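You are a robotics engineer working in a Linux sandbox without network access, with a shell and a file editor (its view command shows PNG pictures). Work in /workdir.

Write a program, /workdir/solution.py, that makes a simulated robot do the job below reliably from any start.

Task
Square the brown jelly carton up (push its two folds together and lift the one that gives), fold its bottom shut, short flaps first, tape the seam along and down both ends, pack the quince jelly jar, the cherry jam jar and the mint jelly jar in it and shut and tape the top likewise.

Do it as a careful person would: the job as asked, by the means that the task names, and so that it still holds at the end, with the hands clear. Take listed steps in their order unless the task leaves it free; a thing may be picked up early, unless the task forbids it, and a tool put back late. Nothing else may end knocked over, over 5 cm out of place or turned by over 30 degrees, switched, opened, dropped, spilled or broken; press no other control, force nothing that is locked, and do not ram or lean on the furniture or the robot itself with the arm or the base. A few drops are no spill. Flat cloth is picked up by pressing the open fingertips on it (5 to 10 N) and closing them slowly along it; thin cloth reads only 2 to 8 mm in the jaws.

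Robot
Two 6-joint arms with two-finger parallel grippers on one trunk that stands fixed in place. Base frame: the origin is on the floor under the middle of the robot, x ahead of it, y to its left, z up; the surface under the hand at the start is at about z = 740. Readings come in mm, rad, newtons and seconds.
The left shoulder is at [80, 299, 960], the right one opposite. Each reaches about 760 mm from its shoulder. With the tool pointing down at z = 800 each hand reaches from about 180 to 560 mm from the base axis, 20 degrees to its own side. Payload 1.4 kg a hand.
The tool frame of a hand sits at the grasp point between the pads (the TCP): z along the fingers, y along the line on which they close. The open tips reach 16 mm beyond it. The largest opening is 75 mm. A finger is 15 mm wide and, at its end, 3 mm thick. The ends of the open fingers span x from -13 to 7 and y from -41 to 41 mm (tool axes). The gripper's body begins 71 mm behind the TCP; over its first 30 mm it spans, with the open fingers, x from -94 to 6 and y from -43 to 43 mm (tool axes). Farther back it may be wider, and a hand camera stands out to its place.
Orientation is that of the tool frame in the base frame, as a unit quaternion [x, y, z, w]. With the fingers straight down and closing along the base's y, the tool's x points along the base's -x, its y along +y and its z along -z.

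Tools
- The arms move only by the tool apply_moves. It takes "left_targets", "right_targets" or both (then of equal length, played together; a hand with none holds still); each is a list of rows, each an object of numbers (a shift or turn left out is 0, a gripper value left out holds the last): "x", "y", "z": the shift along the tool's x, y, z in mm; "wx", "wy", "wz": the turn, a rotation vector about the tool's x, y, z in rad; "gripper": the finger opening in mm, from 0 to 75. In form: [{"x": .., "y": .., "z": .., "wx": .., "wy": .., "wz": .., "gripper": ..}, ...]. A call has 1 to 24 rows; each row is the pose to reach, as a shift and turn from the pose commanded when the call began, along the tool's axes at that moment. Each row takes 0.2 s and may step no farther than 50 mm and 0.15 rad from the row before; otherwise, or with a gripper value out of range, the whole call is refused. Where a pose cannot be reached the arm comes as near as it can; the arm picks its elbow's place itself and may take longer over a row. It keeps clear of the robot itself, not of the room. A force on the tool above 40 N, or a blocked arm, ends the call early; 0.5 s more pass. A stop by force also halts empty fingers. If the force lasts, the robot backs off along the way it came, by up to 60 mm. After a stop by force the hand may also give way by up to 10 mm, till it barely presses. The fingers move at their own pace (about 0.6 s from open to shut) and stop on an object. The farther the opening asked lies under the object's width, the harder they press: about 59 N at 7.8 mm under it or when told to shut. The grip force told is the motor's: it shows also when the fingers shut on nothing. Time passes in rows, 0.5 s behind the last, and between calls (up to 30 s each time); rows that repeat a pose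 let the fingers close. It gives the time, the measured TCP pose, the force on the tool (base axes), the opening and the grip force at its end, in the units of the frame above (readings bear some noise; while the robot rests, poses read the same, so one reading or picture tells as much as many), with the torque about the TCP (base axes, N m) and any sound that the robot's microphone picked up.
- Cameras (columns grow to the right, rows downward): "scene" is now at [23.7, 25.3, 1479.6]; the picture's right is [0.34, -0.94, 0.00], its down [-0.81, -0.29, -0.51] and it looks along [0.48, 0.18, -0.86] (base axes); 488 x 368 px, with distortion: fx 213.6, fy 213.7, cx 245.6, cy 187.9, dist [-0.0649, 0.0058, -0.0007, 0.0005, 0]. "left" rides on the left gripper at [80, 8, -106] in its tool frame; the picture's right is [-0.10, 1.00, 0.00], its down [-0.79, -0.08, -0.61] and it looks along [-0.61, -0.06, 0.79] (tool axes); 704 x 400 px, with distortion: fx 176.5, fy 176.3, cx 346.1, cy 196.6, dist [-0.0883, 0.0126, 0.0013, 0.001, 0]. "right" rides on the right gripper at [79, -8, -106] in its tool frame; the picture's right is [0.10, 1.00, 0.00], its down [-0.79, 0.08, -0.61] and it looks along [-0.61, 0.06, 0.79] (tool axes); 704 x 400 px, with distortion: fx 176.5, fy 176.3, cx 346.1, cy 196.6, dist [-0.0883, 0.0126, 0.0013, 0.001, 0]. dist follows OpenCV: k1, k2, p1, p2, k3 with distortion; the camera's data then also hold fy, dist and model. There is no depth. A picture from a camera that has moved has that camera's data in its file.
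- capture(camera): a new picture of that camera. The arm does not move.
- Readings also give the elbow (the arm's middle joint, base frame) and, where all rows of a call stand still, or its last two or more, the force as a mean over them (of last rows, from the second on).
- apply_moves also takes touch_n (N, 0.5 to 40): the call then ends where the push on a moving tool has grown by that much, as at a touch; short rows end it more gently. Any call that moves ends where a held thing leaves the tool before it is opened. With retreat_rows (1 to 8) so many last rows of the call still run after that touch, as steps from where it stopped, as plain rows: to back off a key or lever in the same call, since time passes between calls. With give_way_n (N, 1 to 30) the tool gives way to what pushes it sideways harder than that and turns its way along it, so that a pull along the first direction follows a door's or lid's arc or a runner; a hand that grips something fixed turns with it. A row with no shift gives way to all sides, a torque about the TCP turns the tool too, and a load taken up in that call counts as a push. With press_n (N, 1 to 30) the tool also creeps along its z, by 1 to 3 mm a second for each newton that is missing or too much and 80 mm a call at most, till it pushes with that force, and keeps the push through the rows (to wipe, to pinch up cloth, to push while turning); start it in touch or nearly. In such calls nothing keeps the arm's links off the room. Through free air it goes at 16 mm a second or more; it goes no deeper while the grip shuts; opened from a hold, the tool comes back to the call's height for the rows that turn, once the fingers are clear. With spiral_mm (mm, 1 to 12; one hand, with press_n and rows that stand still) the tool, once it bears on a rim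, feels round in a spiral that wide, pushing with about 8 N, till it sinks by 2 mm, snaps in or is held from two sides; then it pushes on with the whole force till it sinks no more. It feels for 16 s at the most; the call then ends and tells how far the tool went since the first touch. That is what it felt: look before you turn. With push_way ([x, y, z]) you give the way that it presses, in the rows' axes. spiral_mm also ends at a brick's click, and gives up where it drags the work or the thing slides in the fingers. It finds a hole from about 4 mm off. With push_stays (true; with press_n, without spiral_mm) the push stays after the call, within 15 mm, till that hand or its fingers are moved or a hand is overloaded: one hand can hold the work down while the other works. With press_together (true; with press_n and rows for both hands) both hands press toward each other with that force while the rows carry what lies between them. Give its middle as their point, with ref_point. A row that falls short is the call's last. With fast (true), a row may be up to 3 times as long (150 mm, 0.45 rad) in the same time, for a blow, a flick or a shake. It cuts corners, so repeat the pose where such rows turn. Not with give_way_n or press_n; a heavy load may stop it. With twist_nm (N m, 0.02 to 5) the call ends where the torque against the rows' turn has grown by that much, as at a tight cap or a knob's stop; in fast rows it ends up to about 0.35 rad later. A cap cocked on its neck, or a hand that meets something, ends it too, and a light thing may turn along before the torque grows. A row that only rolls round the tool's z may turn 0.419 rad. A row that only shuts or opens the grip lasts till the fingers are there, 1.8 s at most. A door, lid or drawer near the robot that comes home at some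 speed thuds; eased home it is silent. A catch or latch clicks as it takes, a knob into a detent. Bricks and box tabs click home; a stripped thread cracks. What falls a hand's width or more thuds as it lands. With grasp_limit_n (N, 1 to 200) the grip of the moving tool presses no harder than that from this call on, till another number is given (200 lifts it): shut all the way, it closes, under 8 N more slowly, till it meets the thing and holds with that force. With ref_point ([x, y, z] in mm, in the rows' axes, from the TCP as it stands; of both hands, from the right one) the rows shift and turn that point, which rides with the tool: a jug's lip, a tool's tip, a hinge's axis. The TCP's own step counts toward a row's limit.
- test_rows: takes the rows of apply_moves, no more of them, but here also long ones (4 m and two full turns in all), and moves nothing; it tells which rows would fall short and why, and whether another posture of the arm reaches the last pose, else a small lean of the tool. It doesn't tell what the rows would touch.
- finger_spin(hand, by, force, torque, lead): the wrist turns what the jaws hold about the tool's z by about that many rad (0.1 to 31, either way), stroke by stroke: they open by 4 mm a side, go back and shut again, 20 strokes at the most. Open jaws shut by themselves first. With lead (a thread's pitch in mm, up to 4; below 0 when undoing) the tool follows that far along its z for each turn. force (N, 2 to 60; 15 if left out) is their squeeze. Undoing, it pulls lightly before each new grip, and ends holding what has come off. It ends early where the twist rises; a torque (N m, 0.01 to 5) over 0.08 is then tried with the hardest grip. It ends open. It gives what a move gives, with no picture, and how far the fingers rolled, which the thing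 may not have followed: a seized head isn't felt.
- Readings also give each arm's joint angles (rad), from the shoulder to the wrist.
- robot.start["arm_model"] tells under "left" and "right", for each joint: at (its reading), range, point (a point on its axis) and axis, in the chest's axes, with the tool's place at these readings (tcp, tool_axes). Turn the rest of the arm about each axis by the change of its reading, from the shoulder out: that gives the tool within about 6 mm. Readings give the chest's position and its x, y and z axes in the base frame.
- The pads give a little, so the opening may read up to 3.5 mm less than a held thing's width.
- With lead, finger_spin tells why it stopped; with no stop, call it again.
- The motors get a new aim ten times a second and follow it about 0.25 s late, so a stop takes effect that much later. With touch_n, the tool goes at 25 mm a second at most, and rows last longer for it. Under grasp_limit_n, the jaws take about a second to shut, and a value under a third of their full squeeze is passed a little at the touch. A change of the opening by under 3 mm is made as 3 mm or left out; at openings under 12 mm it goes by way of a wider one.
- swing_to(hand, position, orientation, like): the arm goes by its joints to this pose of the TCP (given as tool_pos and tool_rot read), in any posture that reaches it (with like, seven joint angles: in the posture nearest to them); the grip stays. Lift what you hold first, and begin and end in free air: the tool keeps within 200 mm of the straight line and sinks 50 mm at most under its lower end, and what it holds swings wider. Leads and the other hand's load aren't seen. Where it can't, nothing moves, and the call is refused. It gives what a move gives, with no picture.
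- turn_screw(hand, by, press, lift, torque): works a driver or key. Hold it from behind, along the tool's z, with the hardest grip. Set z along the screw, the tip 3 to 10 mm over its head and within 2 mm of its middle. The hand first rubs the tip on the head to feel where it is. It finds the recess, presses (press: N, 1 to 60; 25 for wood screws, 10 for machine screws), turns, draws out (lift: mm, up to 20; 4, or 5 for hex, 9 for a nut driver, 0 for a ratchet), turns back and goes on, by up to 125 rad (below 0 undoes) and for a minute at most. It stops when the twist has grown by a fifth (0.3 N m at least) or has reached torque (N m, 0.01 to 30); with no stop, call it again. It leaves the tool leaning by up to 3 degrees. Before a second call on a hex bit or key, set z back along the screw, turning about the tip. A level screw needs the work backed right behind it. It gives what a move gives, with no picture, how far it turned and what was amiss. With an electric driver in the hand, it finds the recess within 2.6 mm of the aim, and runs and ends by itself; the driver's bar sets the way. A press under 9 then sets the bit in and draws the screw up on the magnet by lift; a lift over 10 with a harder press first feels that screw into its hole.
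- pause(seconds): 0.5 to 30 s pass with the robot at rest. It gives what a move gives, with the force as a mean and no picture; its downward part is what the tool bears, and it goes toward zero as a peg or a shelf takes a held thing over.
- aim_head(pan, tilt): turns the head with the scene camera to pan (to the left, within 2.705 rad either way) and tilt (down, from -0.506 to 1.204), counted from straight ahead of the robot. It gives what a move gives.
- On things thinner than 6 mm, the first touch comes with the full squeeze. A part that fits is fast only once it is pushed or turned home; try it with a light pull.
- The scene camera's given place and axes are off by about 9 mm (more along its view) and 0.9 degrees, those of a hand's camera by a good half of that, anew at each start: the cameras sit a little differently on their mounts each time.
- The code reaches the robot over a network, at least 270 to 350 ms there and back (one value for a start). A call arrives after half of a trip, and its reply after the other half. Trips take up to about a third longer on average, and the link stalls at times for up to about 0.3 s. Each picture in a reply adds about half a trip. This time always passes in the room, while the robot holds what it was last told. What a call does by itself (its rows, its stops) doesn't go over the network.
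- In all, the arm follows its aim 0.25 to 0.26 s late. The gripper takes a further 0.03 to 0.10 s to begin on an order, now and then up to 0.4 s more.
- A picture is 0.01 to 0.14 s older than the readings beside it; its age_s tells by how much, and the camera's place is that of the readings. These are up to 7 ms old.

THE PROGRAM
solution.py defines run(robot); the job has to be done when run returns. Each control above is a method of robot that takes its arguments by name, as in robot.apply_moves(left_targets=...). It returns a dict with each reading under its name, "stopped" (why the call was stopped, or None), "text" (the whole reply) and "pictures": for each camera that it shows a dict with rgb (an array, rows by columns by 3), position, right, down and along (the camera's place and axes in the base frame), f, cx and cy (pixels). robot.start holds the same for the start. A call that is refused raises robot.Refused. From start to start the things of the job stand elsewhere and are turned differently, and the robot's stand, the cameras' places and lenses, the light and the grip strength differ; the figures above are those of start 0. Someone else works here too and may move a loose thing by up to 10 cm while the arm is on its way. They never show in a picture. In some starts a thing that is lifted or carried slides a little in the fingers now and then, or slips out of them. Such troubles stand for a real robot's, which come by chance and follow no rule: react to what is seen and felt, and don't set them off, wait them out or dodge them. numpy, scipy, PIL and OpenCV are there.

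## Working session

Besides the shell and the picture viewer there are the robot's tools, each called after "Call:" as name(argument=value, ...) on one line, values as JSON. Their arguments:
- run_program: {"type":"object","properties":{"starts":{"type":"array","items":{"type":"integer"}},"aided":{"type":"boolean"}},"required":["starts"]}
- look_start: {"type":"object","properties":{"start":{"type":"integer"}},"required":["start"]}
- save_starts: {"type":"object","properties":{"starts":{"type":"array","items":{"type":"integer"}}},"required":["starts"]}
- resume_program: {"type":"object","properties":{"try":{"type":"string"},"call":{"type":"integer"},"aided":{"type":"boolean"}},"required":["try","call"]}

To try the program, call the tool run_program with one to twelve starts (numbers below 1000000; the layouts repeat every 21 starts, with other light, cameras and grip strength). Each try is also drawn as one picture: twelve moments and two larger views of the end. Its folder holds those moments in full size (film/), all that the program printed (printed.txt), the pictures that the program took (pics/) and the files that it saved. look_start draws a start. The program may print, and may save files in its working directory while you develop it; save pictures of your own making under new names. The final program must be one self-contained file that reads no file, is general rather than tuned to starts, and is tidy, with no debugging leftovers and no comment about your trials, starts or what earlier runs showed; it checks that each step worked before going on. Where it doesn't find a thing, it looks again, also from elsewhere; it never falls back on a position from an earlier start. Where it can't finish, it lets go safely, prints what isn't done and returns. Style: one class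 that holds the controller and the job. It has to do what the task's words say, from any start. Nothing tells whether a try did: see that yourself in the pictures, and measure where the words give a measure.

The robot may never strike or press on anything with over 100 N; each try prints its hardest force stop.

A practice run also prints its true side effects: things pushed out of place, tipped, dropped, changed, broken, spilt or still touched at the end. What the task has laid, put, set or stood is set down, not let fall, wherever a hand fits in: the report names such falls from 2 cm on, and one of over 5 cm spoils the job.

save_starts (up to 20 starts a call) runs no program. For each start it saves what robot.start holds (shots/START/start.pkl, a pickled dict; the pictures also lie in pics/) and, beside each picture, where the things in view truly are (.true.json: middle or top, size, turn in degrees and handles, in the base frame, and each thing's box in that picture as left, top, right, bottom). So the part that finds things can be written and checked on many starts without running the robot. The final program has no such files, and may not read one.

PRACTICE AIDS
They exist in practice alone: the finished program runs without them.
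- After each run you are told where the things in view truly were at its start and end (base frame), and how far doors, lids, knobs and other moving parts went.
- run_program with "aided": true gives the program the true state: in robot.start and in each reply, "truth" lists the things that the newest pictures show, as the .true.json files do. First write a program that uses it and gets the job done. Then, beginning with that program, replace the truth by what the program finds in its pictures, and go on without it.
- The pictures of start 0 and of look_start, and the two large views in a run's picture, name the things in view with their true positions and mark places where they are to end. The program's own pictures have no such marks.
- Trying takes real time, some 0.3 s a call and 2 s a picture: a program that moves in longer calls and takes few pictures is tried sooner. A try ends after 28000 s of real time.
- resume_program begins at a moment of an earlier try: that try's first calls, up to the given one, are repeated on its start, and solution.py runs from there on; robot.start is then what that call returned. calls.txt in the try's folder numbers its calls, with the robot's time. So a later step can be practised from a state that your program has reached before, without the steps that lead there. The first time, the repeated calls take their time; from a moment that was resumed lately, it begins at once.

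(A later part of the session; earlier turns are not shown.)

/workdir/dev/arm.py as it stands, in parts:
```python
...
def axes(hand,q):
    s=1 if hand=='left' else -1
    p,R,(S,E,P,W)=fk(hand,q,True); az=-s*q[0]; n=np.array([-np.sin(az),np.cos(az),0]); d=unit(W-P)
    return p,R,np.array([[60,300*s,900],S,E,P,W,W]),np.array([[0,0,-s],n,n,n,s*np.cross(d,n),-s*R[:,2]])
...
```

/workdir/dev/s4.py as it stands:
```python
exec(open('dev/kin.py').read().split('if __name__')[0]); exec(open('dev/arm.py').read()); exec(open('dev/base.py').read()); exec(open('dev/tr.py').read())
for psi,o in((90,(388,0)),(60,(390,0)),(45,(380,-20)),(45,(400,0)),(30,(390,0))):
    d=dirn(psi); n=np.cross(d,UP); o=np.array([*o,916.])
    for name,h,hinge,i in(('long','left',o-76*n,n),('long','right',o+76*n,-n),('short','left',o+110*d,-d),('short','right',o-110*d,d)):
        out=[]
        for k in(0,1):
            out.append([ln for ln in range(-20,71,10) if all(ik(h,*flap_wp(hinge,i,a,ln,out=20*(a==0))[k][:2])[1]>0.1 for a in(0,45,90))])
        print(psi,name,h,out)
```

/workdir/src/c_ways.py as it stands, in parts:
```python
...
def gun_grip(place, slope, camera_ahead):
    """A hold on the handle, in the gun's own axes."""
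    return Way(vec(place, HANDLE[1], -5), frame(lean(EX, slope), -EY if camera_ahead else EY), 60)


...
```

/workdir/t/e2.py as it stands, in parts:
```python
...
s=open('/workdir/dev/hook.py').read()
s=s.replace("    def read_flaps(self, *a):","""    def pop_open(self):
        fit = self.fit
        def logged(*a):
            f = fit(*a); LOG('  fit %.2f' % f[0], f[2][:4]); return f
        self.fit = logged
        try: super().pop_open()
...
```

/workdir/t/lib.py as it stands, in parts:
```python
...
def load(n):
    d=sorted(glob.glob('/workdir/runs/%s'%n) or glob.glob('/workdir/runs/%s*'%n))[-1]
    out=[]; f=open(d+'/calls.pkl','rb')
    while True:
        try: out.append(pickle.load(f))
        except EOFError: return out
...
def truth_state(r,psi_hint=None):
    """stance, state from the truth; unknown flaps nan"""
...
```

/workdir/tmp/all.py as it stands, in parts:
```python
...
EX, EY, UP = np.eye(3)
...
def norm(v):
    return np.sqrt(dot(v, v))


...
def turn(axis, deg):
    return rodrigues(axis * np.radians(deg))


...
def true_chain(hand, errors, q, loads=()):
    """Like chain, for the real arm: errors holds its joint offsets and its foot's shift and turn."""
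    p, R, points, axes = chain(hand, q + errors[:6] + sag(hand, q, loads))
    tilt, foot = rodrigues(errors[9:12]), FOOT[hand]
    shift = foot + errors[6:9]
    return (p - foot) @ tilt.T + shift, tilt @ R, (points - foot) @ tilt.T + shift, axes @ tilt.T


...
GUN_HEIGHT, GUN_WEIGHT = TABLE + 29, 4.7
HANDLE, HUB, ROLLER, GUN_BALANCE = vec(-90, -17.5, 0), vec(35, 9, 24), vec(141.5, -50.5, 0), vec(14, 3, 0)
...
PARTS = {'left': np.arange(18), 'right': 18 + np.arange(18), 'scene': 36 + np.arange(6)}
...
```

```bash
cd /workdir; cat t/lib.py; cat t/s4.py; cat t/sum.sh; cat t/p1.py; cat t/ed.py; cat dev/hook.py
```

```text
import pickle,glob,sys,time
exec(open('/workdir/src/a_geometry.py').read()); exec(open('/workdir/src/b_vision.py').read())
np.set_printoptions(precision=1,suppress=True,linewidth=190)
def load(n):
    d=sorted(glob.glob('/workdir/runs/%s'%n) or glob.glob('/workdir/runs/%s*'%n))[-1]
    out=[]; f=open(d+'/calls.pkl','rb')
    while True:
        try: out.append(pickle.load(f))
        except EOFError: return out
def reading(r,h): return np.array(r[h+'_tool_pos']),Rotation.from_quat(r[h+'_tool_rot']).as_matrix()
def mounts(start):
    M={'scene':(NONE,np.eye(3)),'cast':{n:colour_cast(make_view(p)) for n,p in start['pictures'].items()}}
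    for h in HANDS:
        v=make_view(start['pictures'][h]); p,R=reading(start,h); M[h]=(R.T@(v.eye-p),R.T@v.axes)
    return M
def view_of(pic,name,last,M,est):
    v=make_view(pic,M['cast'][name]); v.name=name; v.mount=M[name]; v.told=(v.eye,v.axes); v.loads=[]; v.rgb=pic['rgb']
    if name!='scene':
        R=v.axes@M[name][1].T; v.q=solve(name,v.eye-R@M[name][0],R)[0]
    place_camera(v,est); C=[];Rr=[]
    for h in HANDS:
        c,r=arm_balls(true_chain(h,est[PARTS[h]],solve(h,*reading(last,h))[0]),last[h+'_grip_width'])
        if h==name: c,r=c[:8],r[:8]
        C.append(c);Rr.append(r)
    v.balls=(np.concatenate(C),np.concatenate(Rr)); return v
def truth_flat(r):
    for t in r.get('truth',[]):
        if t['name']=='brown jelly carton inside':
            return np.r_[(np.array(t['top'])+turn(UP,t['yaw'])@[75,44,0])[:2],t['yaw']]
def draw(v,panels,im=None,sc=2):
    im=cv2.resize(v.rgb[...,::-1].copy(),None,fx=sc,fy=sc,interpolation=cv2.INTER_CUBIC)
    rim,lift,pts,across,off=match_outline(v,panels,3)
    for p,o in zip(project(v,pts),off): cv2.circle(im,tuple(np.round((p+.5)*sc-.5).astype(int)),1,(0,255,0) if abs(o)<1.2 else (0,0,255),-1)
    return im
def sheet(ims,cols,name='/workdir/tmp/m.png'):
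    h=max(i.shape[0] for i in ims); w=max(i.shape[1] for i in ims); M=np.zeros(((len(ims)+cols-1)//cols*h,cols*w,3),np.uint8)
    for k,i in enumerate(ims): M[k//cols*h:k//cols*h+i.shape[0],k%cols*w:k%cols*w+i.shape[1]]=i
    cv2.imwrite(name,M)
def truth_state(r,psi_hint=None):
    """stance, state from the truth; unknown flaps nan"""
    T={t['name'].replace('brown jelly carton ',''):t for t in r.get('truth',[])}
    a=[T[k]['now'] if k!='back wall' else 180-T[k]['now'] for k in('left wall','right wall','back wall') if k in T]
    deg=a[0] if a else 90; e=vec(cos(deg),0,sin(deg)); mid={'front':-75*e,'right':110*EX,'back':75*e,'left':-110*EX}; A=[];B=[];fl=[]
    for k,m in mid.items():
        h=50.5 if k in('front','back') else 46.75
        if k+' wall' in T: A.append(m*1.015); B.append(T[k+' wall']['centre'])
        for e2,sg in(('bottom',-1),('top',1)):
            n='%s %s flap'%(k,e2)
            if n in T: A.append(m+sg*h*EY); B.append(T[n]['pivot']); fl.append((np.array(T[n]['pivot']),T[n]['now']))
    if 'brown jelly carton' in T: A.append(mid['front']); B.append(T['brown jelly carton']['centre'])
    if len(A)<3: return None,None
    A=np.array(A);B=np.array(B,float); R=Rotation.align_vectors(B-B.mean(0),A-A.mean(0))[0].as_matrix(); o=B.mean(0)-R@A.mean(0)
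    if R[2,2]>.99: stance='lying'; psi=bearing(R[:,0])
    elif abs(R[2,1])>.99:
        stance='stilted' if o[2]>830 else 'upright'; psi=bearing(R[:,0])
        if psi_hint is not None: psi=psi_hint+wrap(psi-psi_hint,180)
        else: psi=psi%180 if psi%180>45 else psi%180+180
        if R[2,1]<0: deg=180-deg
    elif abs(R[2,0])>.99: stance='on end'; psi=bearing(R[:,1])-90
    else: return 'tilted',np.r_[o,deg]
    st=np.r_[o[:2],psi,deg,np.zeros(8)]; P=carton_panels(stance,st); hinge=P[4:,0]+P[4:,1]/2; st[4:]=np.nan
    for p,now in fl: st[4+norm(hinge-p).argmin()]=now
    if abs(carton_middle(stance,st)[2]-o[2])>6: return 'lifted',np.r_[o,deg]
    return stance,st
import json
def start_views(cams=('scene','left','right')):
    for k in range(20):
        S=pickle.load(open('/workdir/shots/%d/start.pkl'%k,'rb')); M=mounts(S)
        for cam in cams:
            yield 's%d'%k,view_of(S['pictures'][cam],cam,S,M,np.zeros(54)),json.load(open('/workdir/shots/%d/pics/000_%s.true.json'%(k,cam)))['things']
def run_views(run,cams=('scene','left','right')):
    D=load(run); M=mounts(D[0][2])
    for name,kw,r in D:
        if 'left_tool_pos' in r: last=r
        if name=='capture' and kw['camera'] in cams: yield run,view_of(r['pictures'][kw['camera']],kw['camera'],last,M,np.zeros(54)),r['truth']
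exec(open('/workdir/t/lib.py').read())
D=load(sys.argv[1])
for m in range(int(sys.argv[2]),int(sys.argv[3])):
    nm,k,q=D[m]
    if nm!='apply_moves': continue
    st=truth_state(q,150); g=[t for t in q['truth'] if 'gun' in t['name']]
    print(m,'L' if 'left_targets' in k else ' ','R' if 'right_targets' in k else ' ',st[0],None if st[1] is None else st[1][:3],'| L',np.round(q['left_tool_pos']),np.round(q['left_ft_force']),'R',np.round(q['right_tool_pos']),np.round(q['right_ft_force']),'F',q['right_finger_force'],g and (g[0]['centre'],g[0]['yaw'],g[0].get('tilt')),[l for l in q['text'].split('\n') if 'heard' in l])
for d in runs/$1_start*; do echo "--- $d $(grep '== END' $d/log.txt)"; awk '/^== /{s=$2} /TROUBLE|LIMIT|WITHDRAW|REFUSED|Traceback|Error/{print s": "$0} /!!/ && !/snap/ && !/stopped in row/{print s": "$0}' $d/log.txt | cut -c1-${2:-170} | head -${3:-14}; echo "   $(grep -E 'taped|flaps \[|hub_shift' $d/log.txt | sed 's/ true .*//; s/  */ /g' | cut -c1-32 | tr -d '\n')"; done
# p1.py RUN call... : recorded pictures
exec(open('/workdir/t/lib.py').read())
ims=[]
for a in sys.argv[1:]:
    if '_start' in a: D=load(a); continue
    m=int(a)
    while D[m][0]!='capture': m+=1
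    c=D[m][1]['camera']; im=D[m][2]['pictures'][c]['rgb'][...,::-1].copy()
    if c=='scene': im=cv2.resize(im[30:300,10:485],(704,400),interpolation=cv2.INTER_CUBIC)
    cv2.putText(im,'%d %s'%(m,c),(5,15),0,.5,(0,0,255),1); ims.append(im)
sheet(ims,2)

def sub(f,a,b,n=1):
    s=open('/workdir/src/'+f).read(); assert s.count(a)>=1,(f,a); open('/workdir/src/'+f,'w').write(s.replace(a,b) if n==0 else s.replace(a,b,n))
def between(f,a,b,new):
    s=open('/workdir/src/'+f).read(); i=s.index(a); j=s.index(b,i); open('/workdir/src/'+f,'w').write(s[:i]+new+s[j:])


import pickle, glob, os, traceback, time, json
import sys, types
sys.modules['waymod'] = types.ModuleType('waymod'); sys.modules['waymod'].Way = Way; Way.__module__ = 'waymod'
np.set_printoptions(precision=1, suppress=True, linewidth=200)
START = int(os.getcwd().split('start')[-1].split('_')[0]) if 'start' in os.getcwd() else -1


class Rec:
    def __init__(s, robot):
        s._r = robot; s.start = robot.start; s.Refused = robot.Refused; s._f = open('calls.pkl', 'wb'); s.n = 0; s.truth = robot.start.get('truth', [])
        s._dump('start', {}, robot.start)
    def _dump(s, name, kw, r):
        pickle.dump((name, kw, r), s._f); s._f.flush()
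    def __getattr__(s, name):
        def f(**kw):
            try: r = getattr(s._r, name)(**kw)
            except s.Refused as e:
                LOG('REFUSED', name, str(e)[:300]); raise
            s.n += 1; s._dump(name, kw, r)
            if 'truth' in r: s.truth = r['truth']
            extra = [l for l in r['text'].split('\n') if not l.startswith(('left_', 'right_', 'chest', 'head', 'clock', 'stops so far')) and 'joints allow' not in l and l.strip() and l.replace('rip', '').strip(', ') != 'heard:']
            if name != 'capture' and (extra or r.get('stopped')): LOG('   !! #%d' % s.n, name, str(r.get('stopped'))[:200], [e[:220] for e in extra])
            return r
        return f


LOGF = None; SEEN = {}
def LOG(*a): print(*a, file=LOGF, flush=True)


def true_state(things, psi_hint=None):
    T = {t['name'].replace('brown jelly carton ', ''): t for t in things}
    a = [T[k]['now'] if k != 'back wall' else 180 - T[k]['now'] for k in ('left wall', 'right wall', 'back wall') if k in T]
    deg = a[0] if a else 90; e = vec(cos(deg), 0, sin(deg)); mid = {'front': -75 * e, 'right': 110 * EX, 'back': 75 * e, 'left': -110 * EX}; A = []; B = []; fl = []
    for k, m in mid.items():
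        h = 50.5 if k in ('front', 'back') else 46.75
        if k + ' wall' in T: A.append(m * 1.015); B.append(T[k + ' wall']['centre'])
        for e2, sg in (('bottom', -1), ('top', 1)):
            n = '%s %s flap' % (k, e2)
            if n in T: A.append(m + sg * h * EY); B.append(T[n]['pivot']); fl.append('%s%s=%d' % (k[0], e2[0], T[n]['now']))
    if 'brown jelly carton' in T: A.append(mid['front']); B.append(T['brown jelly carton']['centre'])
    if len(A) < 3: return None
    A = np.array(A); B = np.array(B, float); R = Rotation.align_vectors(B - B.mean(0), A - A.mean(0))[0].as_matrix(); o = B.mean(0) - R @ A.mean(0)
    psi = bearing(R[:, 0]) if abs(R[2, 0]) < .9 else bearing(R[:, 1]) - 90
    if psi_hint is not None: psi = psi_hint + wrap(psi - psi_hint, 180)
    return o, psi, deg, np.degrees(np.arccos(np.abs(R[2]).max())), ' '.join(f for f in fl if not f.endswith('=0'))


def logging(f):
    def g(*a):
        r = f(*a); LOG('  ' + f.__name__, r); return r
    return g


taped, hub_shift = logging(taped), logging(hub_shift)


class Dev(CartonPacker):
    snapped = False
    verbose = False
    def tr(self):
        t = true_state(self.robot.truth, self.carton[2])
        return 'true %s %.1f open %.0f tilt %.0f %s' % t if t else ''
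    def tthings(self):
        return ' '.join('%s%s%s' % (t['name'].split()[0][:4], np.array(t['centre']).astype(int), ('t%d' % t['tilt'] if t.get('tilt') else '') + ('y%d' % t['yaw'] if 'gun' in t['name'] else '')) for t in self.robot.truth if 'jar' in t['name'] or 'gun' in t['name'])
    def once(self, text, key, value):
        old = SEEN.get(key); SEEN[key] = value
        if old is None or len(old) != len(value) or len(value) and np.abs(old - value).max() > 3: LOG('  #%d' % self.robot.n, text)
    def measure(self, view):
        f = super().measure(view)
        self.once('measure %s %.2f %s %s | %s' % (view.name, f[0], f[1], f[2][:4], self.tr()), 'm', np.r_[f[2][:4], 25 * f[0]]); return f
    def pop_open(self):
        fit = self.fit
        def logged(*a):
            f = fit(*a); LOG('  fit %.2f' % f[0], f[2][:4]); return f
        self.fit = logged
        try: super().pop_open()
        finally: del self.fit
    def count_as_packed(self, *a):
        r = super().count_as_packed(*a); LOG('  packed', r, self.packed, self.tthings()); return r
    def read_flaps(self, *a):
        f = super().read_flaps(*a); LOG('  flaps', f, self.tr()); return f
    def find_jars(self):
        super().find_jars(); self.once('jars ' + ' '.join('%s%s' % (k[:4], v[:2]) for k, v in self.jars.items()) + ' | ' + self.tthings(), 'j', np.ravel(list(self.jars.values())))
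    def find_fallen_jar(self, views, missing):
        f = super().find_fallen_jar(views, missing)
        if f: LOG('  #%d fallen' % self.robot.n, len(views), missing, f.at, '%.0f' % bearing(f.axis), len(f.eyes), '|', self.tthings())
        return f
    def find_gun(self):
        super().find_gun(); self.once('gun %s %.0f %.0f | %s' % (self.gun[0].round(-0), bearing(self.gun[1][:, 0]), self.gun[1][2, 2], self.tthings().split('] ')[-1]), 'g', self.gun[0])
    def pick(self, hand, way, *a):
        LOG('  #%d pick' % self.robot.n, hand, way.p, 'z', way.R[:, 2].round(2).tolist(), '|', self.tthings())
        super().pick(hand, way, *a); LOG('    width', self.opening(hand))
    def release(self, hand, way):
        LOG('  #%d release' % self.robot.n, hand, way.p, 'width', self.opening(hand)); super().release(hand, way)
    def route(self, hand, start, end, opening):
        t = time.process_time(); r = super().route(hand, start, end, opening)
        if len(r) > 2 or time.process_time() - t > 1: LOG('  route', hand, len(r), '%.1fs' % (time.process_time() - t), chain(hand, end)[0])
        return r
    def aim(self, hand, q, forces=()):
        m = np.minimum(q - LOWER, UPPER - q)
        if m.min() < self.worst[0]: self.worst = (m.min(), hand, m.argmin(), chain(hand, q)[0])
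        return super().aim(hand, q, forces)
    def play(self, tracks, **o):
        if self.worst[0] < 0: LOG('  LIMIT %.2f' % self.worst[0], *self.worst[1:])
        self.worst = (9,)
        super().play(tracks, **o)
        if self.verbose: LOG('    #%d' % self.robot.n, *['%s %s lag %s' % (h[0], self.goal[h].p.round(), (self.felt(h) - self.goal[h].p - self.goal[h].R @ TIP).round()) for h in tracks], self.tr())
    def withdraw(self):
        try: super().withdraw()
        except Exception as e:
            LOG('WITHDRAW FAILED', e); raise
    def survey(self):
        super().survey(); LOG('  site', self.site)
        cv2.imwrite('map.png', np.dstack([np.minimum(self.table, 255), np.minimum(self.free * 2, 255), 255 * (self.table > 0)]).astype(np.uint8)[::-1, ::-1])
    def work(self, first=0, last=99):
        self.worst = (9,); self.first = first; self.last = last; self.index = first - 1
        for words, *step in self.steps():
            trouble = self.attempt(*step)
            if trouble: print('Not done', words, trouble); break
    def steps(self):
        return super().steps()[self.first:self.last]
    def attempt(self, step, *a):
        self.index += 1
        pickle.dump(({k: v for k, v in self.__dict__.items() if k != 'robot'}, self.robot.n), open('state_%02d.pkl' % self.index, 'wb'))
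        LOG('== %d %s call %d t=%.0f cpu=%.0f' % (self.index, CartonPacker.steps(self)[self.index][0], self.robot.n, self.reading['clock'], time.process_time()))
        self.verbose = self.index in VERBOSE
        return super().attempt(self.logged(step), *a)
    def logged(self, step):
        def f(*a):
            try: step(*a)
            except Exception as e:
                LOG('TROUBLE #%d' % self.robot.n, str(e)[:200], ['%s:%d' % (f.name, f.lineno) for f in traceback.extract_tb(sys.exc_info()[2])][1:]); raise
        return f


def run(robot):
    global LOGF
    LOGF = open('log.txt', 'w')
    job = Dev(Rec(robot)) if not RESUME else Dev.__new__(Dev)
    first = 0
    if RESUME:
        job.robot = Rec(robot); first = RESUME[-1]
        state, job.robot.n = pickle.load(open(glob.glob('/workdir/runs/%s*start%d/state_%02d.pkl' % (RESUME[0], START, RESUME[1]))[0], 'rb'))
        job.casts = dict.fromkeys(('scene', *HANDS), 0.05); job.__dict__.update(state)
        for k in ('table', 'free', 'hidden'):
            a = getattr(job, k)
            if a is not None and a.shape == (161, 161): setattr(job, k, np.pad(a[30:150], ((0, 0), (20, 20)), 'edge'))
        if isinstance(job.packed, list): job.packed = {n: vec(*SLOTS[n][:2]) for n in job.packed}
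    try:
        job.worst = (9,)
        if PRE: exec(PRE)
        job.work(first, LAST)
    except Exception:
        LOG(traceback.format_exc()); raise
    job.index += 1
    pickle.dump(({k: v for k, v in job.__dict__.items() if k != 'robot'}, job.robot.n), open('state_%02d.pkl' % job.index, 'wb'))
    LOG('== END call %d t=%.0f' % (job.robot.n, job.reading['clock']))


NOTE = LOG; PRE = ''
```

```bash
cd /workdir; sed -n '/== 10/,/== 11/p' runs/079_start41/log.txt | cut -c1-200 | head -60; python t/s4.py 079_start41 350 364 | cut -c1-260; echo; n=$(grep -n 'hub_shift' runs/079_start64/log.txt | head -1); sed -n '/== 10/,/== 11/p' runs/079_start64/log.txt | cut -c1-200 | sed -n 20,45p
```

```text
== 10 shut and tape the bottom call 315 t=603 cpu=31
  #323 measure scene 0.89 stilted [445.    8.5 148.8  91.7] | true [435.    3.2 866.2] 148.8 open 87 tilt 0 fb=1 lb=92
  flaps [94. 88.] true [435.8   4.7 866.3] 149.3 open 88 tilt 0 fb=90 rb=92 bb=90 bt=1 lb=92
  #345 pick right [ 557.4 -511.4  764. ] z [0.25, 0.24, -0.94] | quin[335 536 776] cher[454 511 776] mint[ 224 -545  776] blue[ 564 -468  769]y44
    width 21.8
  hub_shift [ 2.2 -2.9 -3.6]
  #381 release right [ 557.4 -511.4  764. ] width 21.8
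  #387 measure scene 0.87 stilted [455.2 202.9 124.   90.1] | true [447.1 196.1 866.3] 124.0 open 90 tilt 0 fb=53 rb=92 bb=52 lb=92
  taped 0.4166666666666667
  taped 0.0
  taped 0.0
TROUBLE #395 the tape does not hold ['seal:1946', 'check_tape:2018']
  #398 gun [ 570. -463.  769.] 45 1 | blue[ 559 -475  769]y43
  flaps [46. 54.] true [446.9 196.  866.2] 124.0 open 90 tilt 0 fb=53 rb=92 bb=52 lb=92
  #400 measure scene 0.96 stilted [451.6 194.5 124.7  91.6] | true [444.6 190.3 866.3] 124.4 open 90 tilt 0 fb=55 ft=1 rb=92 bb=52 lb=92
TROUBLE #400 the carton has moved ['seal:1939', 'drag:1709', 'approach:1580', 'confirm:1223']
  #405 measure scene 0.93 stilted [441.4 193.5 126.6  91.2] | true [434.2 186.4 866.2] 126.7 open 88 tilt 0 fb=53 ft=1 rb=92 bb=52 lb=92
  flaps [48. 52.] true [434.2 186.4 866.2] 126.7 open 88 tilt 0 fb=53 ft=1 rb=92 bb=52 lb=92
  #407 measure scene 0.95 stilted [439.5 189.1 127.6  92.7] | true [432.6 184.8 866.3] 127.1 open 88 tilt 0 fb=53 ft=1 rb=92 bb=52 lb=92
  #413 measure scene 0.94 stilted [438.2  39.3 143.2  92.6] | true [428.2  33.1 866.2] 143.2 open 87 tilt 0 fb=53 bb=42 lb=92
  flaps [82. 92.] true [428.8  33.2 866.3] 142.9 open 87 tilt 0 fb=90 ft=1 rb=92 bb=90 lb=92
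  #435 pick right [ 554.3 -517.   764. ] z [0.24, 0.24, -0.94] | quin[335 536 776] cher[454 511 776] mint[ 224 -545  776] blue[ 559 -475  769]y43
    width 21.8
  hub_shift [ 0.1 -3.4 -4.8]
   !! #456 apply_moves None ['right hand out of reach, approached as far as the arm can: row 8 (row 8: the arm would meet the other arm; short by 6.0 mm and 0.017 rad)']
TROUBLE #456 a pose was out of reach ['seal:1942', 'tape:1979', 'run:1961', 'follow:965', 'move:962', 'play:2165', 'play:946']
   !! #458 apply_moves None ['right hand out of reach, approached as far as the arm can: row 1 (row 1: the arm would meet the other arm; short by 5.0 mm and 0.017 rad)']
WITHDRAW FAILED a pose was out of reach
   !! #460 apply_moves None ['right hand out of reach, approached as far as the arm can: row 1 (row 1: the arm would meet the other arm; short by 36.0 mm and 0.105 rad)']
WITHDRAW FAILED a pose was out of reach
   !! #462 apply_moves None ['right hand out of reach, approached as far as the arm can: row 1 (row 1: the arm would meet the other arm; short by 40.0 mm and 0.105 rad)']
WITHDRAW FAILED a pose was out of reach
   !! #464 apply_moves None ['right hand out of reach, approached as far as the arm can: row 1 (row 1: the arm would meet the other arm; short by 36.0 mm and 0.105 rad)']
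WITHDRAW FAILED a pose was out of reach
== END call 464 t=924
350   R stilted [435.8   4.7 149.3] | L [394.  43. 932.] [-1.  0. 15.] R [ 553. -508.  785.] [-0. -0. -6.] F 58.5 ([568.0, -469.0, 801.0], 44.0, 1) []
351   R stilted [435.8   4.7 149.3] | L [394.  43. 932.] [-1. -1. 16.] R [ 681. -303.  940.] [-10.   2.  -5.] F 59.2 ([643.0, -309.0, 900.0], 136.0, 82) []
352   R stilted [435.8   4.7 149.3] | L [394.  43. 932.] [ 0.  0. 16.] R [ 646. -111. 1041.] [-10.  -2.  -8.] F 59.0 ([635.0, -127.0, 1002.0], 144.0, 90) []
355   R stilted [435.8   4.7 149.3] | L [394.  43. 932.] [-0.  0. 16.] R [ 633. -113. 1039.] [-11.  -1.  -7.] F 58.9 ([618.0, -127.0, 991.0], 151.0, 90) []
356   R stilted [435.8   4.7 149.3] | L [394.  43. 932.] [-0. -0. 16.] R [ 629. -110. 1041.] [ 4. -0. -2.] F 59.0 ([619.0, -126.0, 1002.0], 144.0, 91) []
357   R stilted [435.8   4.7 149.3] | L [394.  43. 932.] [ 1.  1. 16.] R [ 620. -105. 1042.] [ 3. -1. -4.] F 59.2 ([612.0, -121.0, 1002.0], 144.0, 91) []
358   R stilted [435.8   4.7 149.3] | L [394.  43. 932.] [ 1.  0. 17.] R [ 612. -101. 1042.] [ 4.  0. -3.] F 58.6 ([604.0, -117.0, 1003.0], 144.0, 91) []
359   R stilted [435.8   4.7 149.3] | L [394.  43. 932.] [-0.  0. 15.] R [ 605.  -98. 1102.] [-8. -1. -9.] F 59.5 ([596.0, -114.0, 1063.0], 142.0, 91) []
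360   R stilted [435.8   4.7 149.3] | L [394.  43. 932.] [ 0.  0. 17.] R [ 561.  -79. 1080.] [ 6. -2. -2.] F 58.5 ([562.0, -102.0, 1049.0], -66.0, 87) []
361   R stilted [435.6   4.7 149.4] | L [394.  43. 932.] [ 1.  1. 16.] R [ 539.  -67. 1084.] [ 7. -3. -3.] F 59.0 ([545.0, -93.0, 1058.0], -48.0, 88) []
362 L   stilted [437.8  67.3 121.3] | L [442.  62. 943.] [ 0. -1. 16.] R [ 517.  -51. 1076.] [ 4. -2. -2.] F 59.5 ([517.0, -73.0, 1046.0], -72.0, 86) []
363 L   stilted [437.8  67.3 121.3] | L [442.  63. 941.] [-0.  1. 21.] R [ 517.  -51. 1076.] [ 4.  0. -2.] F 59.2 ([517.0, -73.0, 1046.0], -72.0, 86) []
```

```bash
cd /workdir; cat > t/tp.py <<'E'
# tp.py RUN.. : per taping, roller place in the carton's frame from the truth
exec(open('/workdir/t/lib.py').read())
import re
for run in sys.argv[1:]:
  for d in sorted(glob.glob('/workdir/runs/%s*'%run)):
    D=load(d.split('/')[-1]); log=open(d+'/log.txt').read()
    hubs=re.findall(r'hub_shift (\[.*\])',log)
    caps=[m for m,(n,k,r) in enumerate(D) if n=='capture' and k['camera']=='right' and D[m-1][0]=='pause' and D[m-1][2]['right_finger_force']>40 and D[m-1][2]['right_tool_pos'][2]>950]
    for h,c in zip(hubs,caps):
        out=[]
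        for m in range(c+1,min(c+9,len(D))):
            n,k,r=D[m]
            if n!='apply_moves': continue
            g=[t for t in r['truth'] if 'gun' in t['name']]; st=truth_state(r,150)
            if not g or st[1] is None: continue
            rel=(np.array(g[0]['centre'])-np.r_[st[1][:2],(866+52 if st[0]=='stilted' else 792+52)])@turn(UP,st[1][2])
            rips=r['text'].count('rip,')+r['text'].count('rip\n')+r['text'].endswith('rip')
            out.append('%s(%d %d %d)%s'%('L' if 'left_targets' in k else '',*rel,'r%d'%rips if rips else ''))
        print(d.split('/')[-1][4:],c,h,' '.join(out))
E
python t/tp.py 079 2>&1 | cut -c1-250; python - <<'E'
exec(open('/workdir/t/lib.py').read())
D=load('079_start64')
for m,(n,k,r) in enumerate(D):
    if 'heard' in r['text']: print(m,[l for l in r['text'].split('\n') if 'heard' in l])
E
```

```text
start41 354 [ 2.2 -2.9 -3.6] (-223 20 72) (-224 18 83) (-215 18 83) (-206 18 84) (-198 20 144) (-162 27 130) (-143 28 140) L(-161 5 128)
start41 444 [ 0.1 -3.4 -4.8] (-229 8 86) (-226 11 87) (-214 10 87) (-205 11 88) (-198 11 156)r1 (-146 9 156)r1 (-102 6 158)r1 L(-100 6 158)
start64 324 [-0.4 -0.7  3.9] (-234 3 91) (-226 3 86) (-215 3 90) (-205 1 89) (-195 1 153)r2 (-136 1 156) (-95 0 158)r1 L(-95 0 158)
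start64 526 [ 8.5 -0.9 -4.9] L(-236 -1 86) L(-236 -1 86) L(-236 -1 86) (-316 242 15) (-359 320 -38) (-360 321 -56) (-360 322 -72)
start64 569 [ 4.6 -0.4 -0.4] (-224 2 87) (-221 5 85) (-212 6 84) (-203 6 86) (-194 7 146)r2 (-136 6 157)r2 (-93 6 159)r1 L(-93 6 159)r1
start66 336 [-0.8 -0.5  0.5] (-232 3 86) (-226 5 88) (-215 6 89) (-205 4 89) (-195 6 162)r2 (-133 5 155)r1 (-93 4 157)r2 L(-93 4 157)
start66 568 [ 2.  -0.7  0.2] (-230 2 86) (-224 3 85) (-213 4 86) (-203 3 86) (-193 3 147)r2 (-132 5 155)r2 (-92 4 157)r2 L(-91 5 157)
start67 292 [0.5 1.1 1.1] (-233 7 90) (-228 10 88) (-214 8 89) (-205 9 88) (-195 9 155)r2 (-130 8 156)r2 (-92 8 158)r1 L(-91 8 158)
start67 495 [2.3 0.8 0.5] (-233 3 90) (-225 3 86) (-211 4 87) (-204 6 87) (-192 7 148)r2 (-131 6 156)r2 (-89 6 158)r1 L(-89 7 158)
start68 344 [3.9 0.1 0.6] (-233 6 85) (-228 8 87) (-213 8 86) (-204 8 85) (-193 10 153)r2 (-136 7 157)r1 (-94 6 158)r2 L(-94 6 159)
start75 336 [ 3.1 -0.4 -5.3] (-229 12 79) (-226 14 86) (-215 13 84) (-205 12 85) (-198 14 150)r2 (-149 16 156)r1 (-101 10 160)r1 L(-101 10 159)r1
start75 551 [-1.2 -0.  -2.2] (-227 2 89) (-224 5 88) (-214 5 88) (-206 4 89) (-197 4 148)r2 (-136 5 157)r1 (-95 5 159)r2 L(-95 5 159)
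start76 305 [-0.5  0.5 -1.8] (-222 10 75) (-222 10 82) (-212 7 86) (-206 6 84) (-195 10 154)r2 (-147 6 157)r1 (-100 4 158)r1 L(-99 3 158)
start76 507 [  2.    0.8 -13.9] L(-238 -7 94) L(-238 -7 95) L(-238 -7 95) (-265 162 21) (-291 188 -48) (-293 187 -67) (-298 185 -74)
start76 556 [2.8 0.9 0.6] (-230 8 92) (-220 7 82) (-213 4 88) (-203 6 85) (-195 5 145)r2 (-140 4 156)r1 (-98 2 159)r1 L(-98 2 158)
start79 289 [ 0.4  0.5 -0.2] (-228 2 90) (-224 7 86) (-213 7 88) (-204 6 88) (-192 9 160)r2 (-132 7 156)r1 (-92 5 158)r1 L(-92 5 158)
start79 506 [1.1 0.3 1.2] (-229 3 85) (-225 4 86) (-211 5 86) (-203 4 87) (-195 5 152)r2 (-130 7 156)r2 (-90 7 157)r1 L(-89 6 157)
329 ['heard: rip, rip']
331 ['heard: rip']
334 ['heard: rip, rip, rip']
335 ['heard: rip, rip, rip']
336 ['heard: rip, rip, rip']
340 ['heard: rip']
342 ['heard: rip, snap']
574 ['heard: rip, rip']
575 ['heard: rip, rip']
576 ['heard: rip']
577 ['heard: rip']
579 ['heard: rip, rip']
580 ['heard: rip, rip, rip']
581 ['heard: rip, rip, rip']
587 ['heard: rip, rip, snap']
```

```bash
cd /workdir; python t/p1.py 079_start41 354 444 079_start64 324 569 079_start75 336 551; grep -n "calibrate\|TROUBLE\|measure" runs/079_start41/log.txt | head -30 | cut -c1-170
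```

```text
2:  #6 measure scene 0.91 lying [ 414.    37.2 -138.7    2. ] | 
3:== 1 calibrate call 6 t=8 cpu=1
4:  #32 measure scene 0.96 lying [ 416.8   33.4 -138.7    2. ] | 
5:TROUBLE #59 the views of the carton disagree ['calibrate:1259']
12:  #124 measure scene 0.98 lying [ 422.8   36.8 -138.1    2. ] | 
23:  #178 measure scene 0.97 lying [408.8  -8.1 -86.2   2. ] | true [401.3 -13.8 745.2] -87.1 open 2 tilt 3 
30:== 6 calibrate there call 194 t=353 cpu=21
33:  #259 measure scene 0.97 lying [414.5 -13.2 -89.6   2. ] | true [407.2 -19.9 747.2] -90.5 open 2 tilt 1 
36:  #287 measure scene 0.82 lying [409.8 -20.4 -84.5  84.5] | true [402.1 -32.6 818.5] -85.2 open 90 tilt 0 
40:  #298 measure scene 0.96 stilted [398.9   0.   82.8  82.9] | true [392.1  -5.5 866.4] 82.0 open 98 tilt 0 
42:  #306 measure scene 0.97 stilted [398.7  -5.3  89.6  89.2] | true [392.7 -11.7 866.4] 89.1 open 91 tilt 0 fb=1
45:  #323 measure scene 0.89 stilted [445.    8.5 148.8  91.7] | true [435.    3.2 866.2] 148.8 open 87 tilt 0 fb=1 lb=92
51:  #387 measure scene 0.87 stilted [455.2 202.9 124.   90.1] | true [447.1 196.1 866.3] 124.0 open 90 tilt 0 fb=53 rb=92 bb=52 lb=92
55:TROUBLE #395 the tape does not hold ['seal:1946', 'check_tape:2018']
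58:  #400 measure scene 0.96 stilted [451.6 194.5 124.7  91.6] | true [444.6 190.3 866.3] 124.4 open 90 tilt 0 fb=55 ft=1 rb=92 bb=52 lb=92
59:TROUBLE #400 the carton has moved ['seal:1939', 'drag:1709', 'approach:1580', 'confirm:1223']
60:  #405 measure scene 0.93 stilted [441.4 193.5 126.6  91.2] | true [434.2 186.4 866.2] 126.7 open 88 tilt 0 fb=53 ft=1 rb=92 bb=52 lb=92
62:  #407 measure scene 0.95 stilted [439.5 189.1 127.6  92.7] | true [432.6 184.8 866.3] 127.1 open 88 tilt 0 fb=53 ft=1 rb=92 bb=52 lb=92
63:  #413 measure scene 0.94 stilted [438.2  39.3 143.2  92.6] | true [428.2  33.1 866.2] 143.2 open 87 tilt 0 fb=53 bb=42 lb=92
69:TROUBLE #456 a pose was out of reach ['seal:1942', 'tape:1979', 'run:1961', 'follow:965', 'move:962', 'play:2165', 'play:946']
```

View /workdir/tmp/m.png

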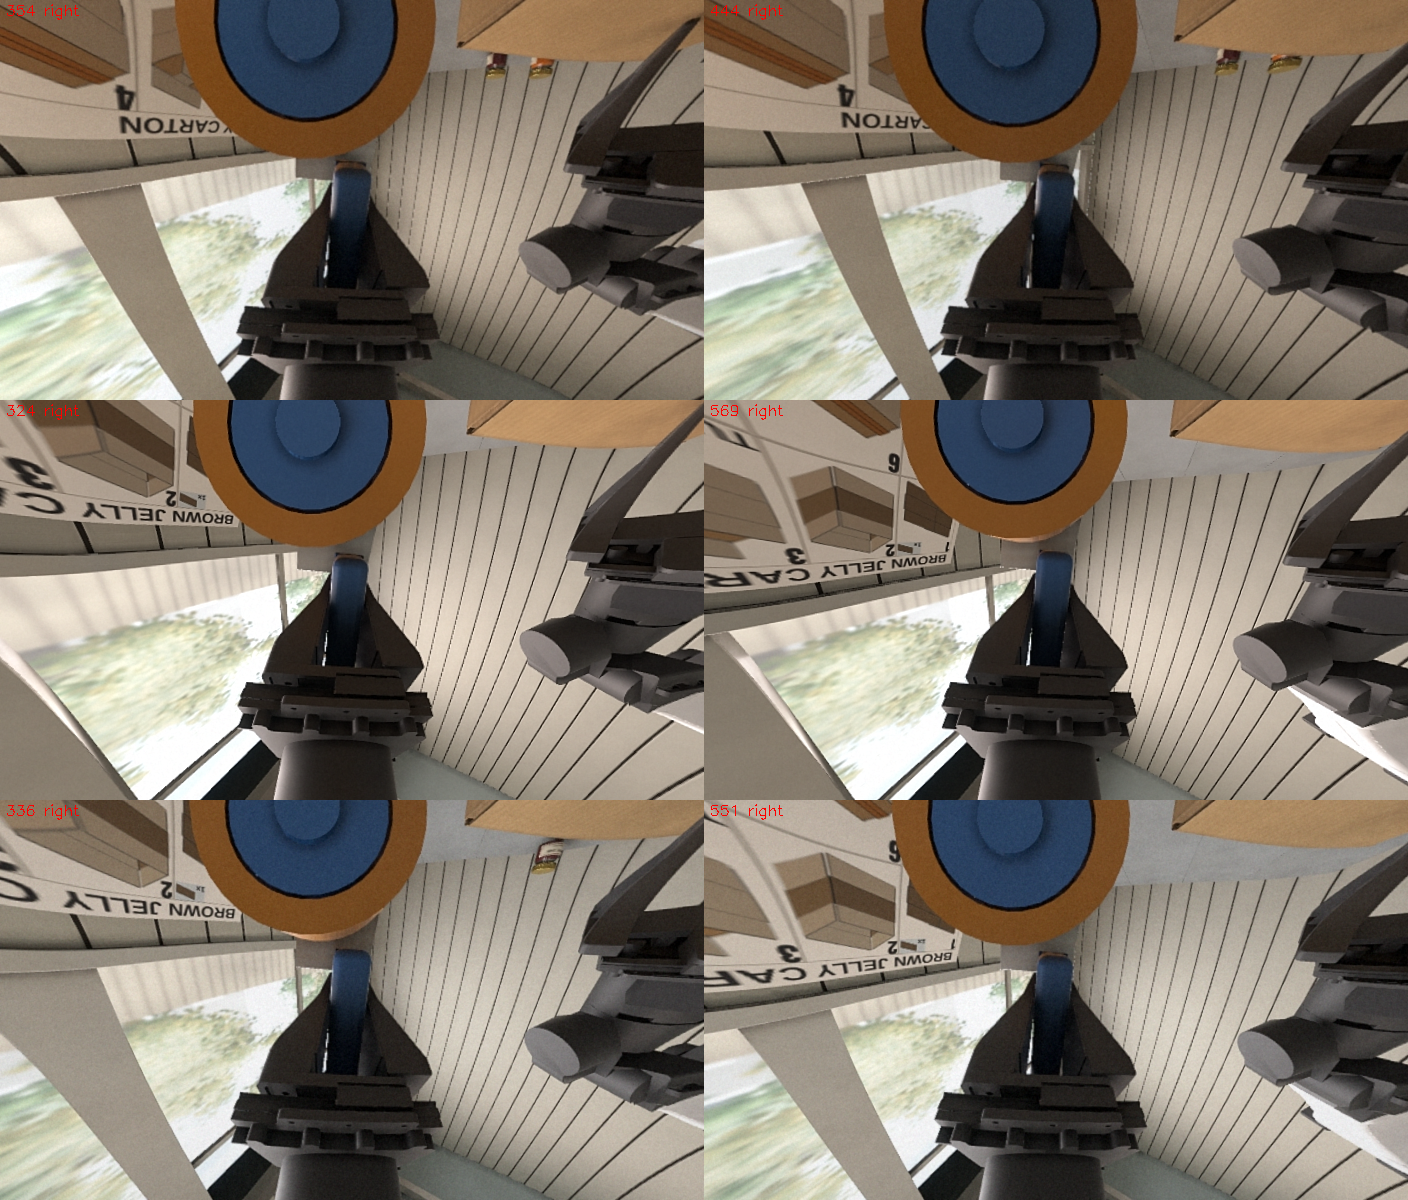

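```bash
cd /workdir; cat > t/tq.py <<'E'
# tq.py RUN.. : error of the believed gun and carton against the truth at each taping
import types,re
exec(open('/workdir/t/lib.py').read()); exec(open('/workdir/src/c_ways.py').read())
sys.modules['waymod']=types.ModuleType('waymod'); sys.modules['waymod'].Way=Way
G=gun_grip(-50,20,True)
for run in sys.argv[1:]:
  for d in sorted(glob.glob('/workdir/runs/%s*'%run)):
    D=load(d.split('/')[-1]); log=open(d+'/log.txt').read()
    hubs=re.findall(r'hub_shift \[(.*)\]',log)
    if not hubs: continue
    S=pickle.load(open(d+'/state_10.pkl','rb'))[0]; est=S['estimate']
    caps=[m for m,(n,k,r) in enumerate(D) if n=='capture' and k['camera']=='right' and D[m-1][0]=='pause' and D[m-1][2]['right_finger_force']>40 and D[m-1][2]['right_tool_pos'][2]>950]
    for h,c in zip(hubs,caps):
        h=np.array(h.split(),float)
        if norm(h)>9: continue
        ms=[l for l in re.findall(r'#(\d+) measure scene \S+ \w+ \[(.*?)\]',log) if int(l[0])<c]
        car=np.array(ms[-1][1].split(),float)
        r=D[c+3][2]; st=truth_state(r,150); g=[t for t in r['truth'] if 'gun' in t['name']][0]
        q=np.delete(r['right_joint angles'],2); loads=[((GUN_BALANCE-G.p)@G.R,-GUN_WEIGHT*UP)]
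        p,R=true_chain('right',est[PARTS['right']],q,loads)[:2]; axes=R@G.R.T; at=p-axes@G.p
        T=turn(UP,st[1][2])
        print(d.split('/')[-1][4:],st[0][:4],'hub',h,'gun est-true',(at+axes@h-g['centre'])@T,'carton est-true',np.r_[car[:2]-st[1][:2],0]@T[:,:2],'yaw %.1f open %.0f/%.0f'%(car[2]-st[1][2],car[3],st[1][3]),'est rel',(at+axes@h-np.r_[car[:2],0])@turn(UP,car[2])[:,:2],'true rel',((g['centre']-np.r_[st[1][:2],0])@T)[:2], 'tilt',g.get('tilt'))
E
python t/tq.py 079 073 2>&1 | cut -c1-250
```

```text
start41 stil hub [ 2.2 -2.9 -3.6] gun est-true [  2.5 -20.1   0.3] carton est-true [-6.  -7.9] yaw -0.5 open 92/92 est rel [-207.3    4.2] true rel [-215.7   18.2] tilt 91
start41 stil hub [ 0.1 -3.4 -4.8] gun est-true [  2.5 -17.5   0.4] carton est-true [ -3.7 -10.9] yaw 0.3 open 93/92 est rel [-208.     5.3] true rel [-214.2   10.9] tilt 91
start64 stil hub [-0.4 -0.7  3.9] gun est-true [-2.  -4.2 -2.7] carton est-true [-7.1 -6.6] yaw -0.9 open 92/93 est rel [-210.2    3. ] true rel [-215.3    3.9] tilt 91
start64 upri hub [ 4.6 -0.4 -0.4] gun est-true [-1.2 -8.4 -2.9] carton est-true [-4.4 -4.6] yaw -0.0 open 87/87 est rel [-209.1    2.6] true rel [-212.3    6.6] tilt 93
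start66 stil hub [-0.8 -0.5  0.5] gun est-true [-2.2  9.  -2.9] carton est-true [-7.3  5.4] yaw -1.9 open 92/93 est rel [-210.3    2.7] true rel [-215.2    6.1] tilt 90
start66 upri hub [ 2.  -0.7  0.2] gun est-true [-1.8  9.2 -2.3] carton est-true [-5.3  7.2] yaw -0.9 open 87/87 est rel [-209.7    3.1] true rel [-213.2    4.6] tilt 90
start67 stil hub [0.5 1.1 1.1] gun est-true [ 2.8 -6.8 -2.5] carton est-true [-1.2 -2.3] yaw -0.9 open 92/93 est rel [-210.4    0.8] true rel [-214.3    8.6] tilt 91
start67 upri hub [2.3 0.8 0.5] gun est-true [ 3.4 -5.5 -2. ] carton est-true [ 0.9 -2.5] yaw -0.1 open 88/87 est rel [-209.2    1.1] true rel [-211.7    4.5] tilt 91
start68 stil hub [3.9 0.1 0.6] gun est-true [ 6.1 -1.9 -1.3] carton est-true [ 3.  -1.2] yaw -1.1 open 92/93 est rel [-210.5    3.5] true rel [-213.5    8.4] tilt 91
start75 stil hub [ 3.1 -0.4 -5.3] gun est-true [ 10.  -14.1  -2.2] carton est-true [ 4.5 -5.1] yaw 0.2 open 92/93 est rel [-209.9    5.7] true rel [-215.5   13.9] tilt 95
start75 upri hub [-1.2 -0.  -2.2] gun est-true [ 9.2 -9.3 -1.6] carton est-true [ 6.1 -2.8] yaw 1.3 open 87/87 est rel [-211.     4.1] true rel [-214.1    5.6] tilt 91
start76 stil hub [-0.5  0.5 -1.8] gun est-true [ -0.2 -21.5   0.9] carton est-true [ -3.2 -14.2] yaw 0.6 open 92/93 est rel [-209.     2.8] true rel [-212.    8.] tilt 91
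start76 upri hub [2.8 0.9 0.6] gun est-true [  1.2 -20.7  -3.2] carton est-true [ -0.7 -12.1] yaw 1.4 open 88/87 est rel [-211.6    0.8] true rel [-213.4    4.4] tilt 91
start79 stil hub [ 0.4  0.5 -0.2] gun est-true [ 6.1  5.  -2.8] carton est-true [3.5 3.8] yaw -1.4 open 92/93 est rel [-210.9    3.7] true rel [-213.4    7.7] tilt 90
start79 upri hub [1.1 0.3 1.2] gun est-true [ 6.6  4.8 -2.3] carton est-true [5.  5.1] yaw -0.8 open 87/87 est rel [-210.1    1.9] true rel [-211.6    5. ] tilt 91
start21 stil hub [ 2.8 -0.6 -0.2] gun est-true [ 1.9  0.3 -1.6] carton est-true [-4.5 -0.3] yaw -0.8 open 92/93 est rel [-207.8    2.9] true rel [-214.2    5.1] tilt 90
start21 upri hub [ 3.1 -0.6  0.4] gun est-true [ 0.5  0.7 -1. ] carton est-true [-3.   0.7] yaw -0.0 open 87/87 est rel [-209.9    2.9] true rel [-213.3    3.1] tilt 90
start27 stil hub [-0.3  1.1  1.5] gun est-true [ 5.5  4.1 -0.6] carton est-true [0.7 7.5] yaw -0.4 open 92/93 est rel [-210.9    1.2] true rel [-215.6    6.1] tilt 91
start27 upri hub [0.6 1.4 2.3] gun est-true [ 5.6  3.7 -2.3] carton est-true [2.6 6.7] yaw -0.0 open 87/87 est rel [-211.9    1.4] true rel [-214.9    4.5] tilt 91
start29 stil hub [ 0.5  0.3 -1. ] gun est-true [ 7.  -5.5 -2.9] carton est-true [ 2.2 -1.2] yaw -0.2 open 92/93 est rel [-210.     4.4] true rel [-214.8    9.5] tilt 91
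start29 upri hub [-0.5 -0.1 -2.2] gun est-true [ 7.1 -5.3 -3. ] carton est-true [4.5 0.1] yaw 0.4 open 87/87 est rel [-210.4    2.6] true rel [-213.1    6.4] tilt 91
start35 stil hub [ 2.8 -0.8  0. ] gun est-true [11.2 -0.8 -2.6] carton est-true [6.1 2.3] yaw -0.9 open 92/93 est rel [-209.1    3.8] true rel [-214.1   10.1] tilt 91
start35 upri hub [ 1.7 -0.2 -0.8] gun est-true [10.5  0.9 -2.3] carton est-true [6.9 5.2] yaw 0.1 open 88/87 est rel [-209.     4.3] true rel [-212.6    8.4] tilt 91
start36 stil hub [ 2.   0.1 -0.2] gun est-true [ 2.5  3.  -2.8] carton est-true [-2.9  1. ] yaw -0.8 open 93/93 est rel [-208.3    2.3] true rel [-213.6    3.1] tilt 91
start36 upri hub [2.5 0.8 0.7] gun est-true [ 2.   3.4 -1.2] carton est-true [-1.4  2.7] yaw -0.1 open 88/87 est rel [-211.     2.6] true rel [-214.4    2.2] tilt 90
start38 stil hub [ 0.5  0.2 -0.4] gun est-true [11.7 -5.4 -3. ] carton est-true [ 7.  -3.2] yaw -0.7 open 92/93 est rel [-208.     2.7] true rel [-212.7    7.4] tilt 91
start38 upri hub [0.3 0.5 0.2] gun est-true [11.8 -3.8 -3.4] carton est-true [ 9.  -0.7] yaw 0.0 open 87/87 est rel [-210.8    4.4] true rel [-213.6    7.4] tilt 91
start40 stil hub [1.4 0.9 1.3] gun est-true [  3.4 -12.1  -2.4] carton est-true [-3.1 -7.2] yaw -0.2 open 92/92 est rel [-210.2    3.5] true rel [-216.6    9.2] tilt 91
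start40 upri hub [2.6 1.1 4.7] gun est-true [  5.3 -11.5  -1.5] carton est-true [ 0.3 -7.6] yaw 0.3 open 87/87 est rel [-211.8   -0.2] true rel [-216.7    2.7] tilt 91
start54 stil hub [2.3 0.8 0.7] gun est-true [ 6.7 -7.7 -2.4] carton est-true [ 2.3 -3. ] yaw 0.0 open 92/93 est rel [-210.8    2.8] true rel [-215.1    7.3] tilt 91
start54 upri hub [1.2 0.9 3. ] gun est-true [ 6.4 -8.9 -3. ] carton est-true [ 4.7 -1.5] yaw 1.0 open 87/87 est rel [-210.3    2.9] true rel [-212.     6.6] tilt 91
```

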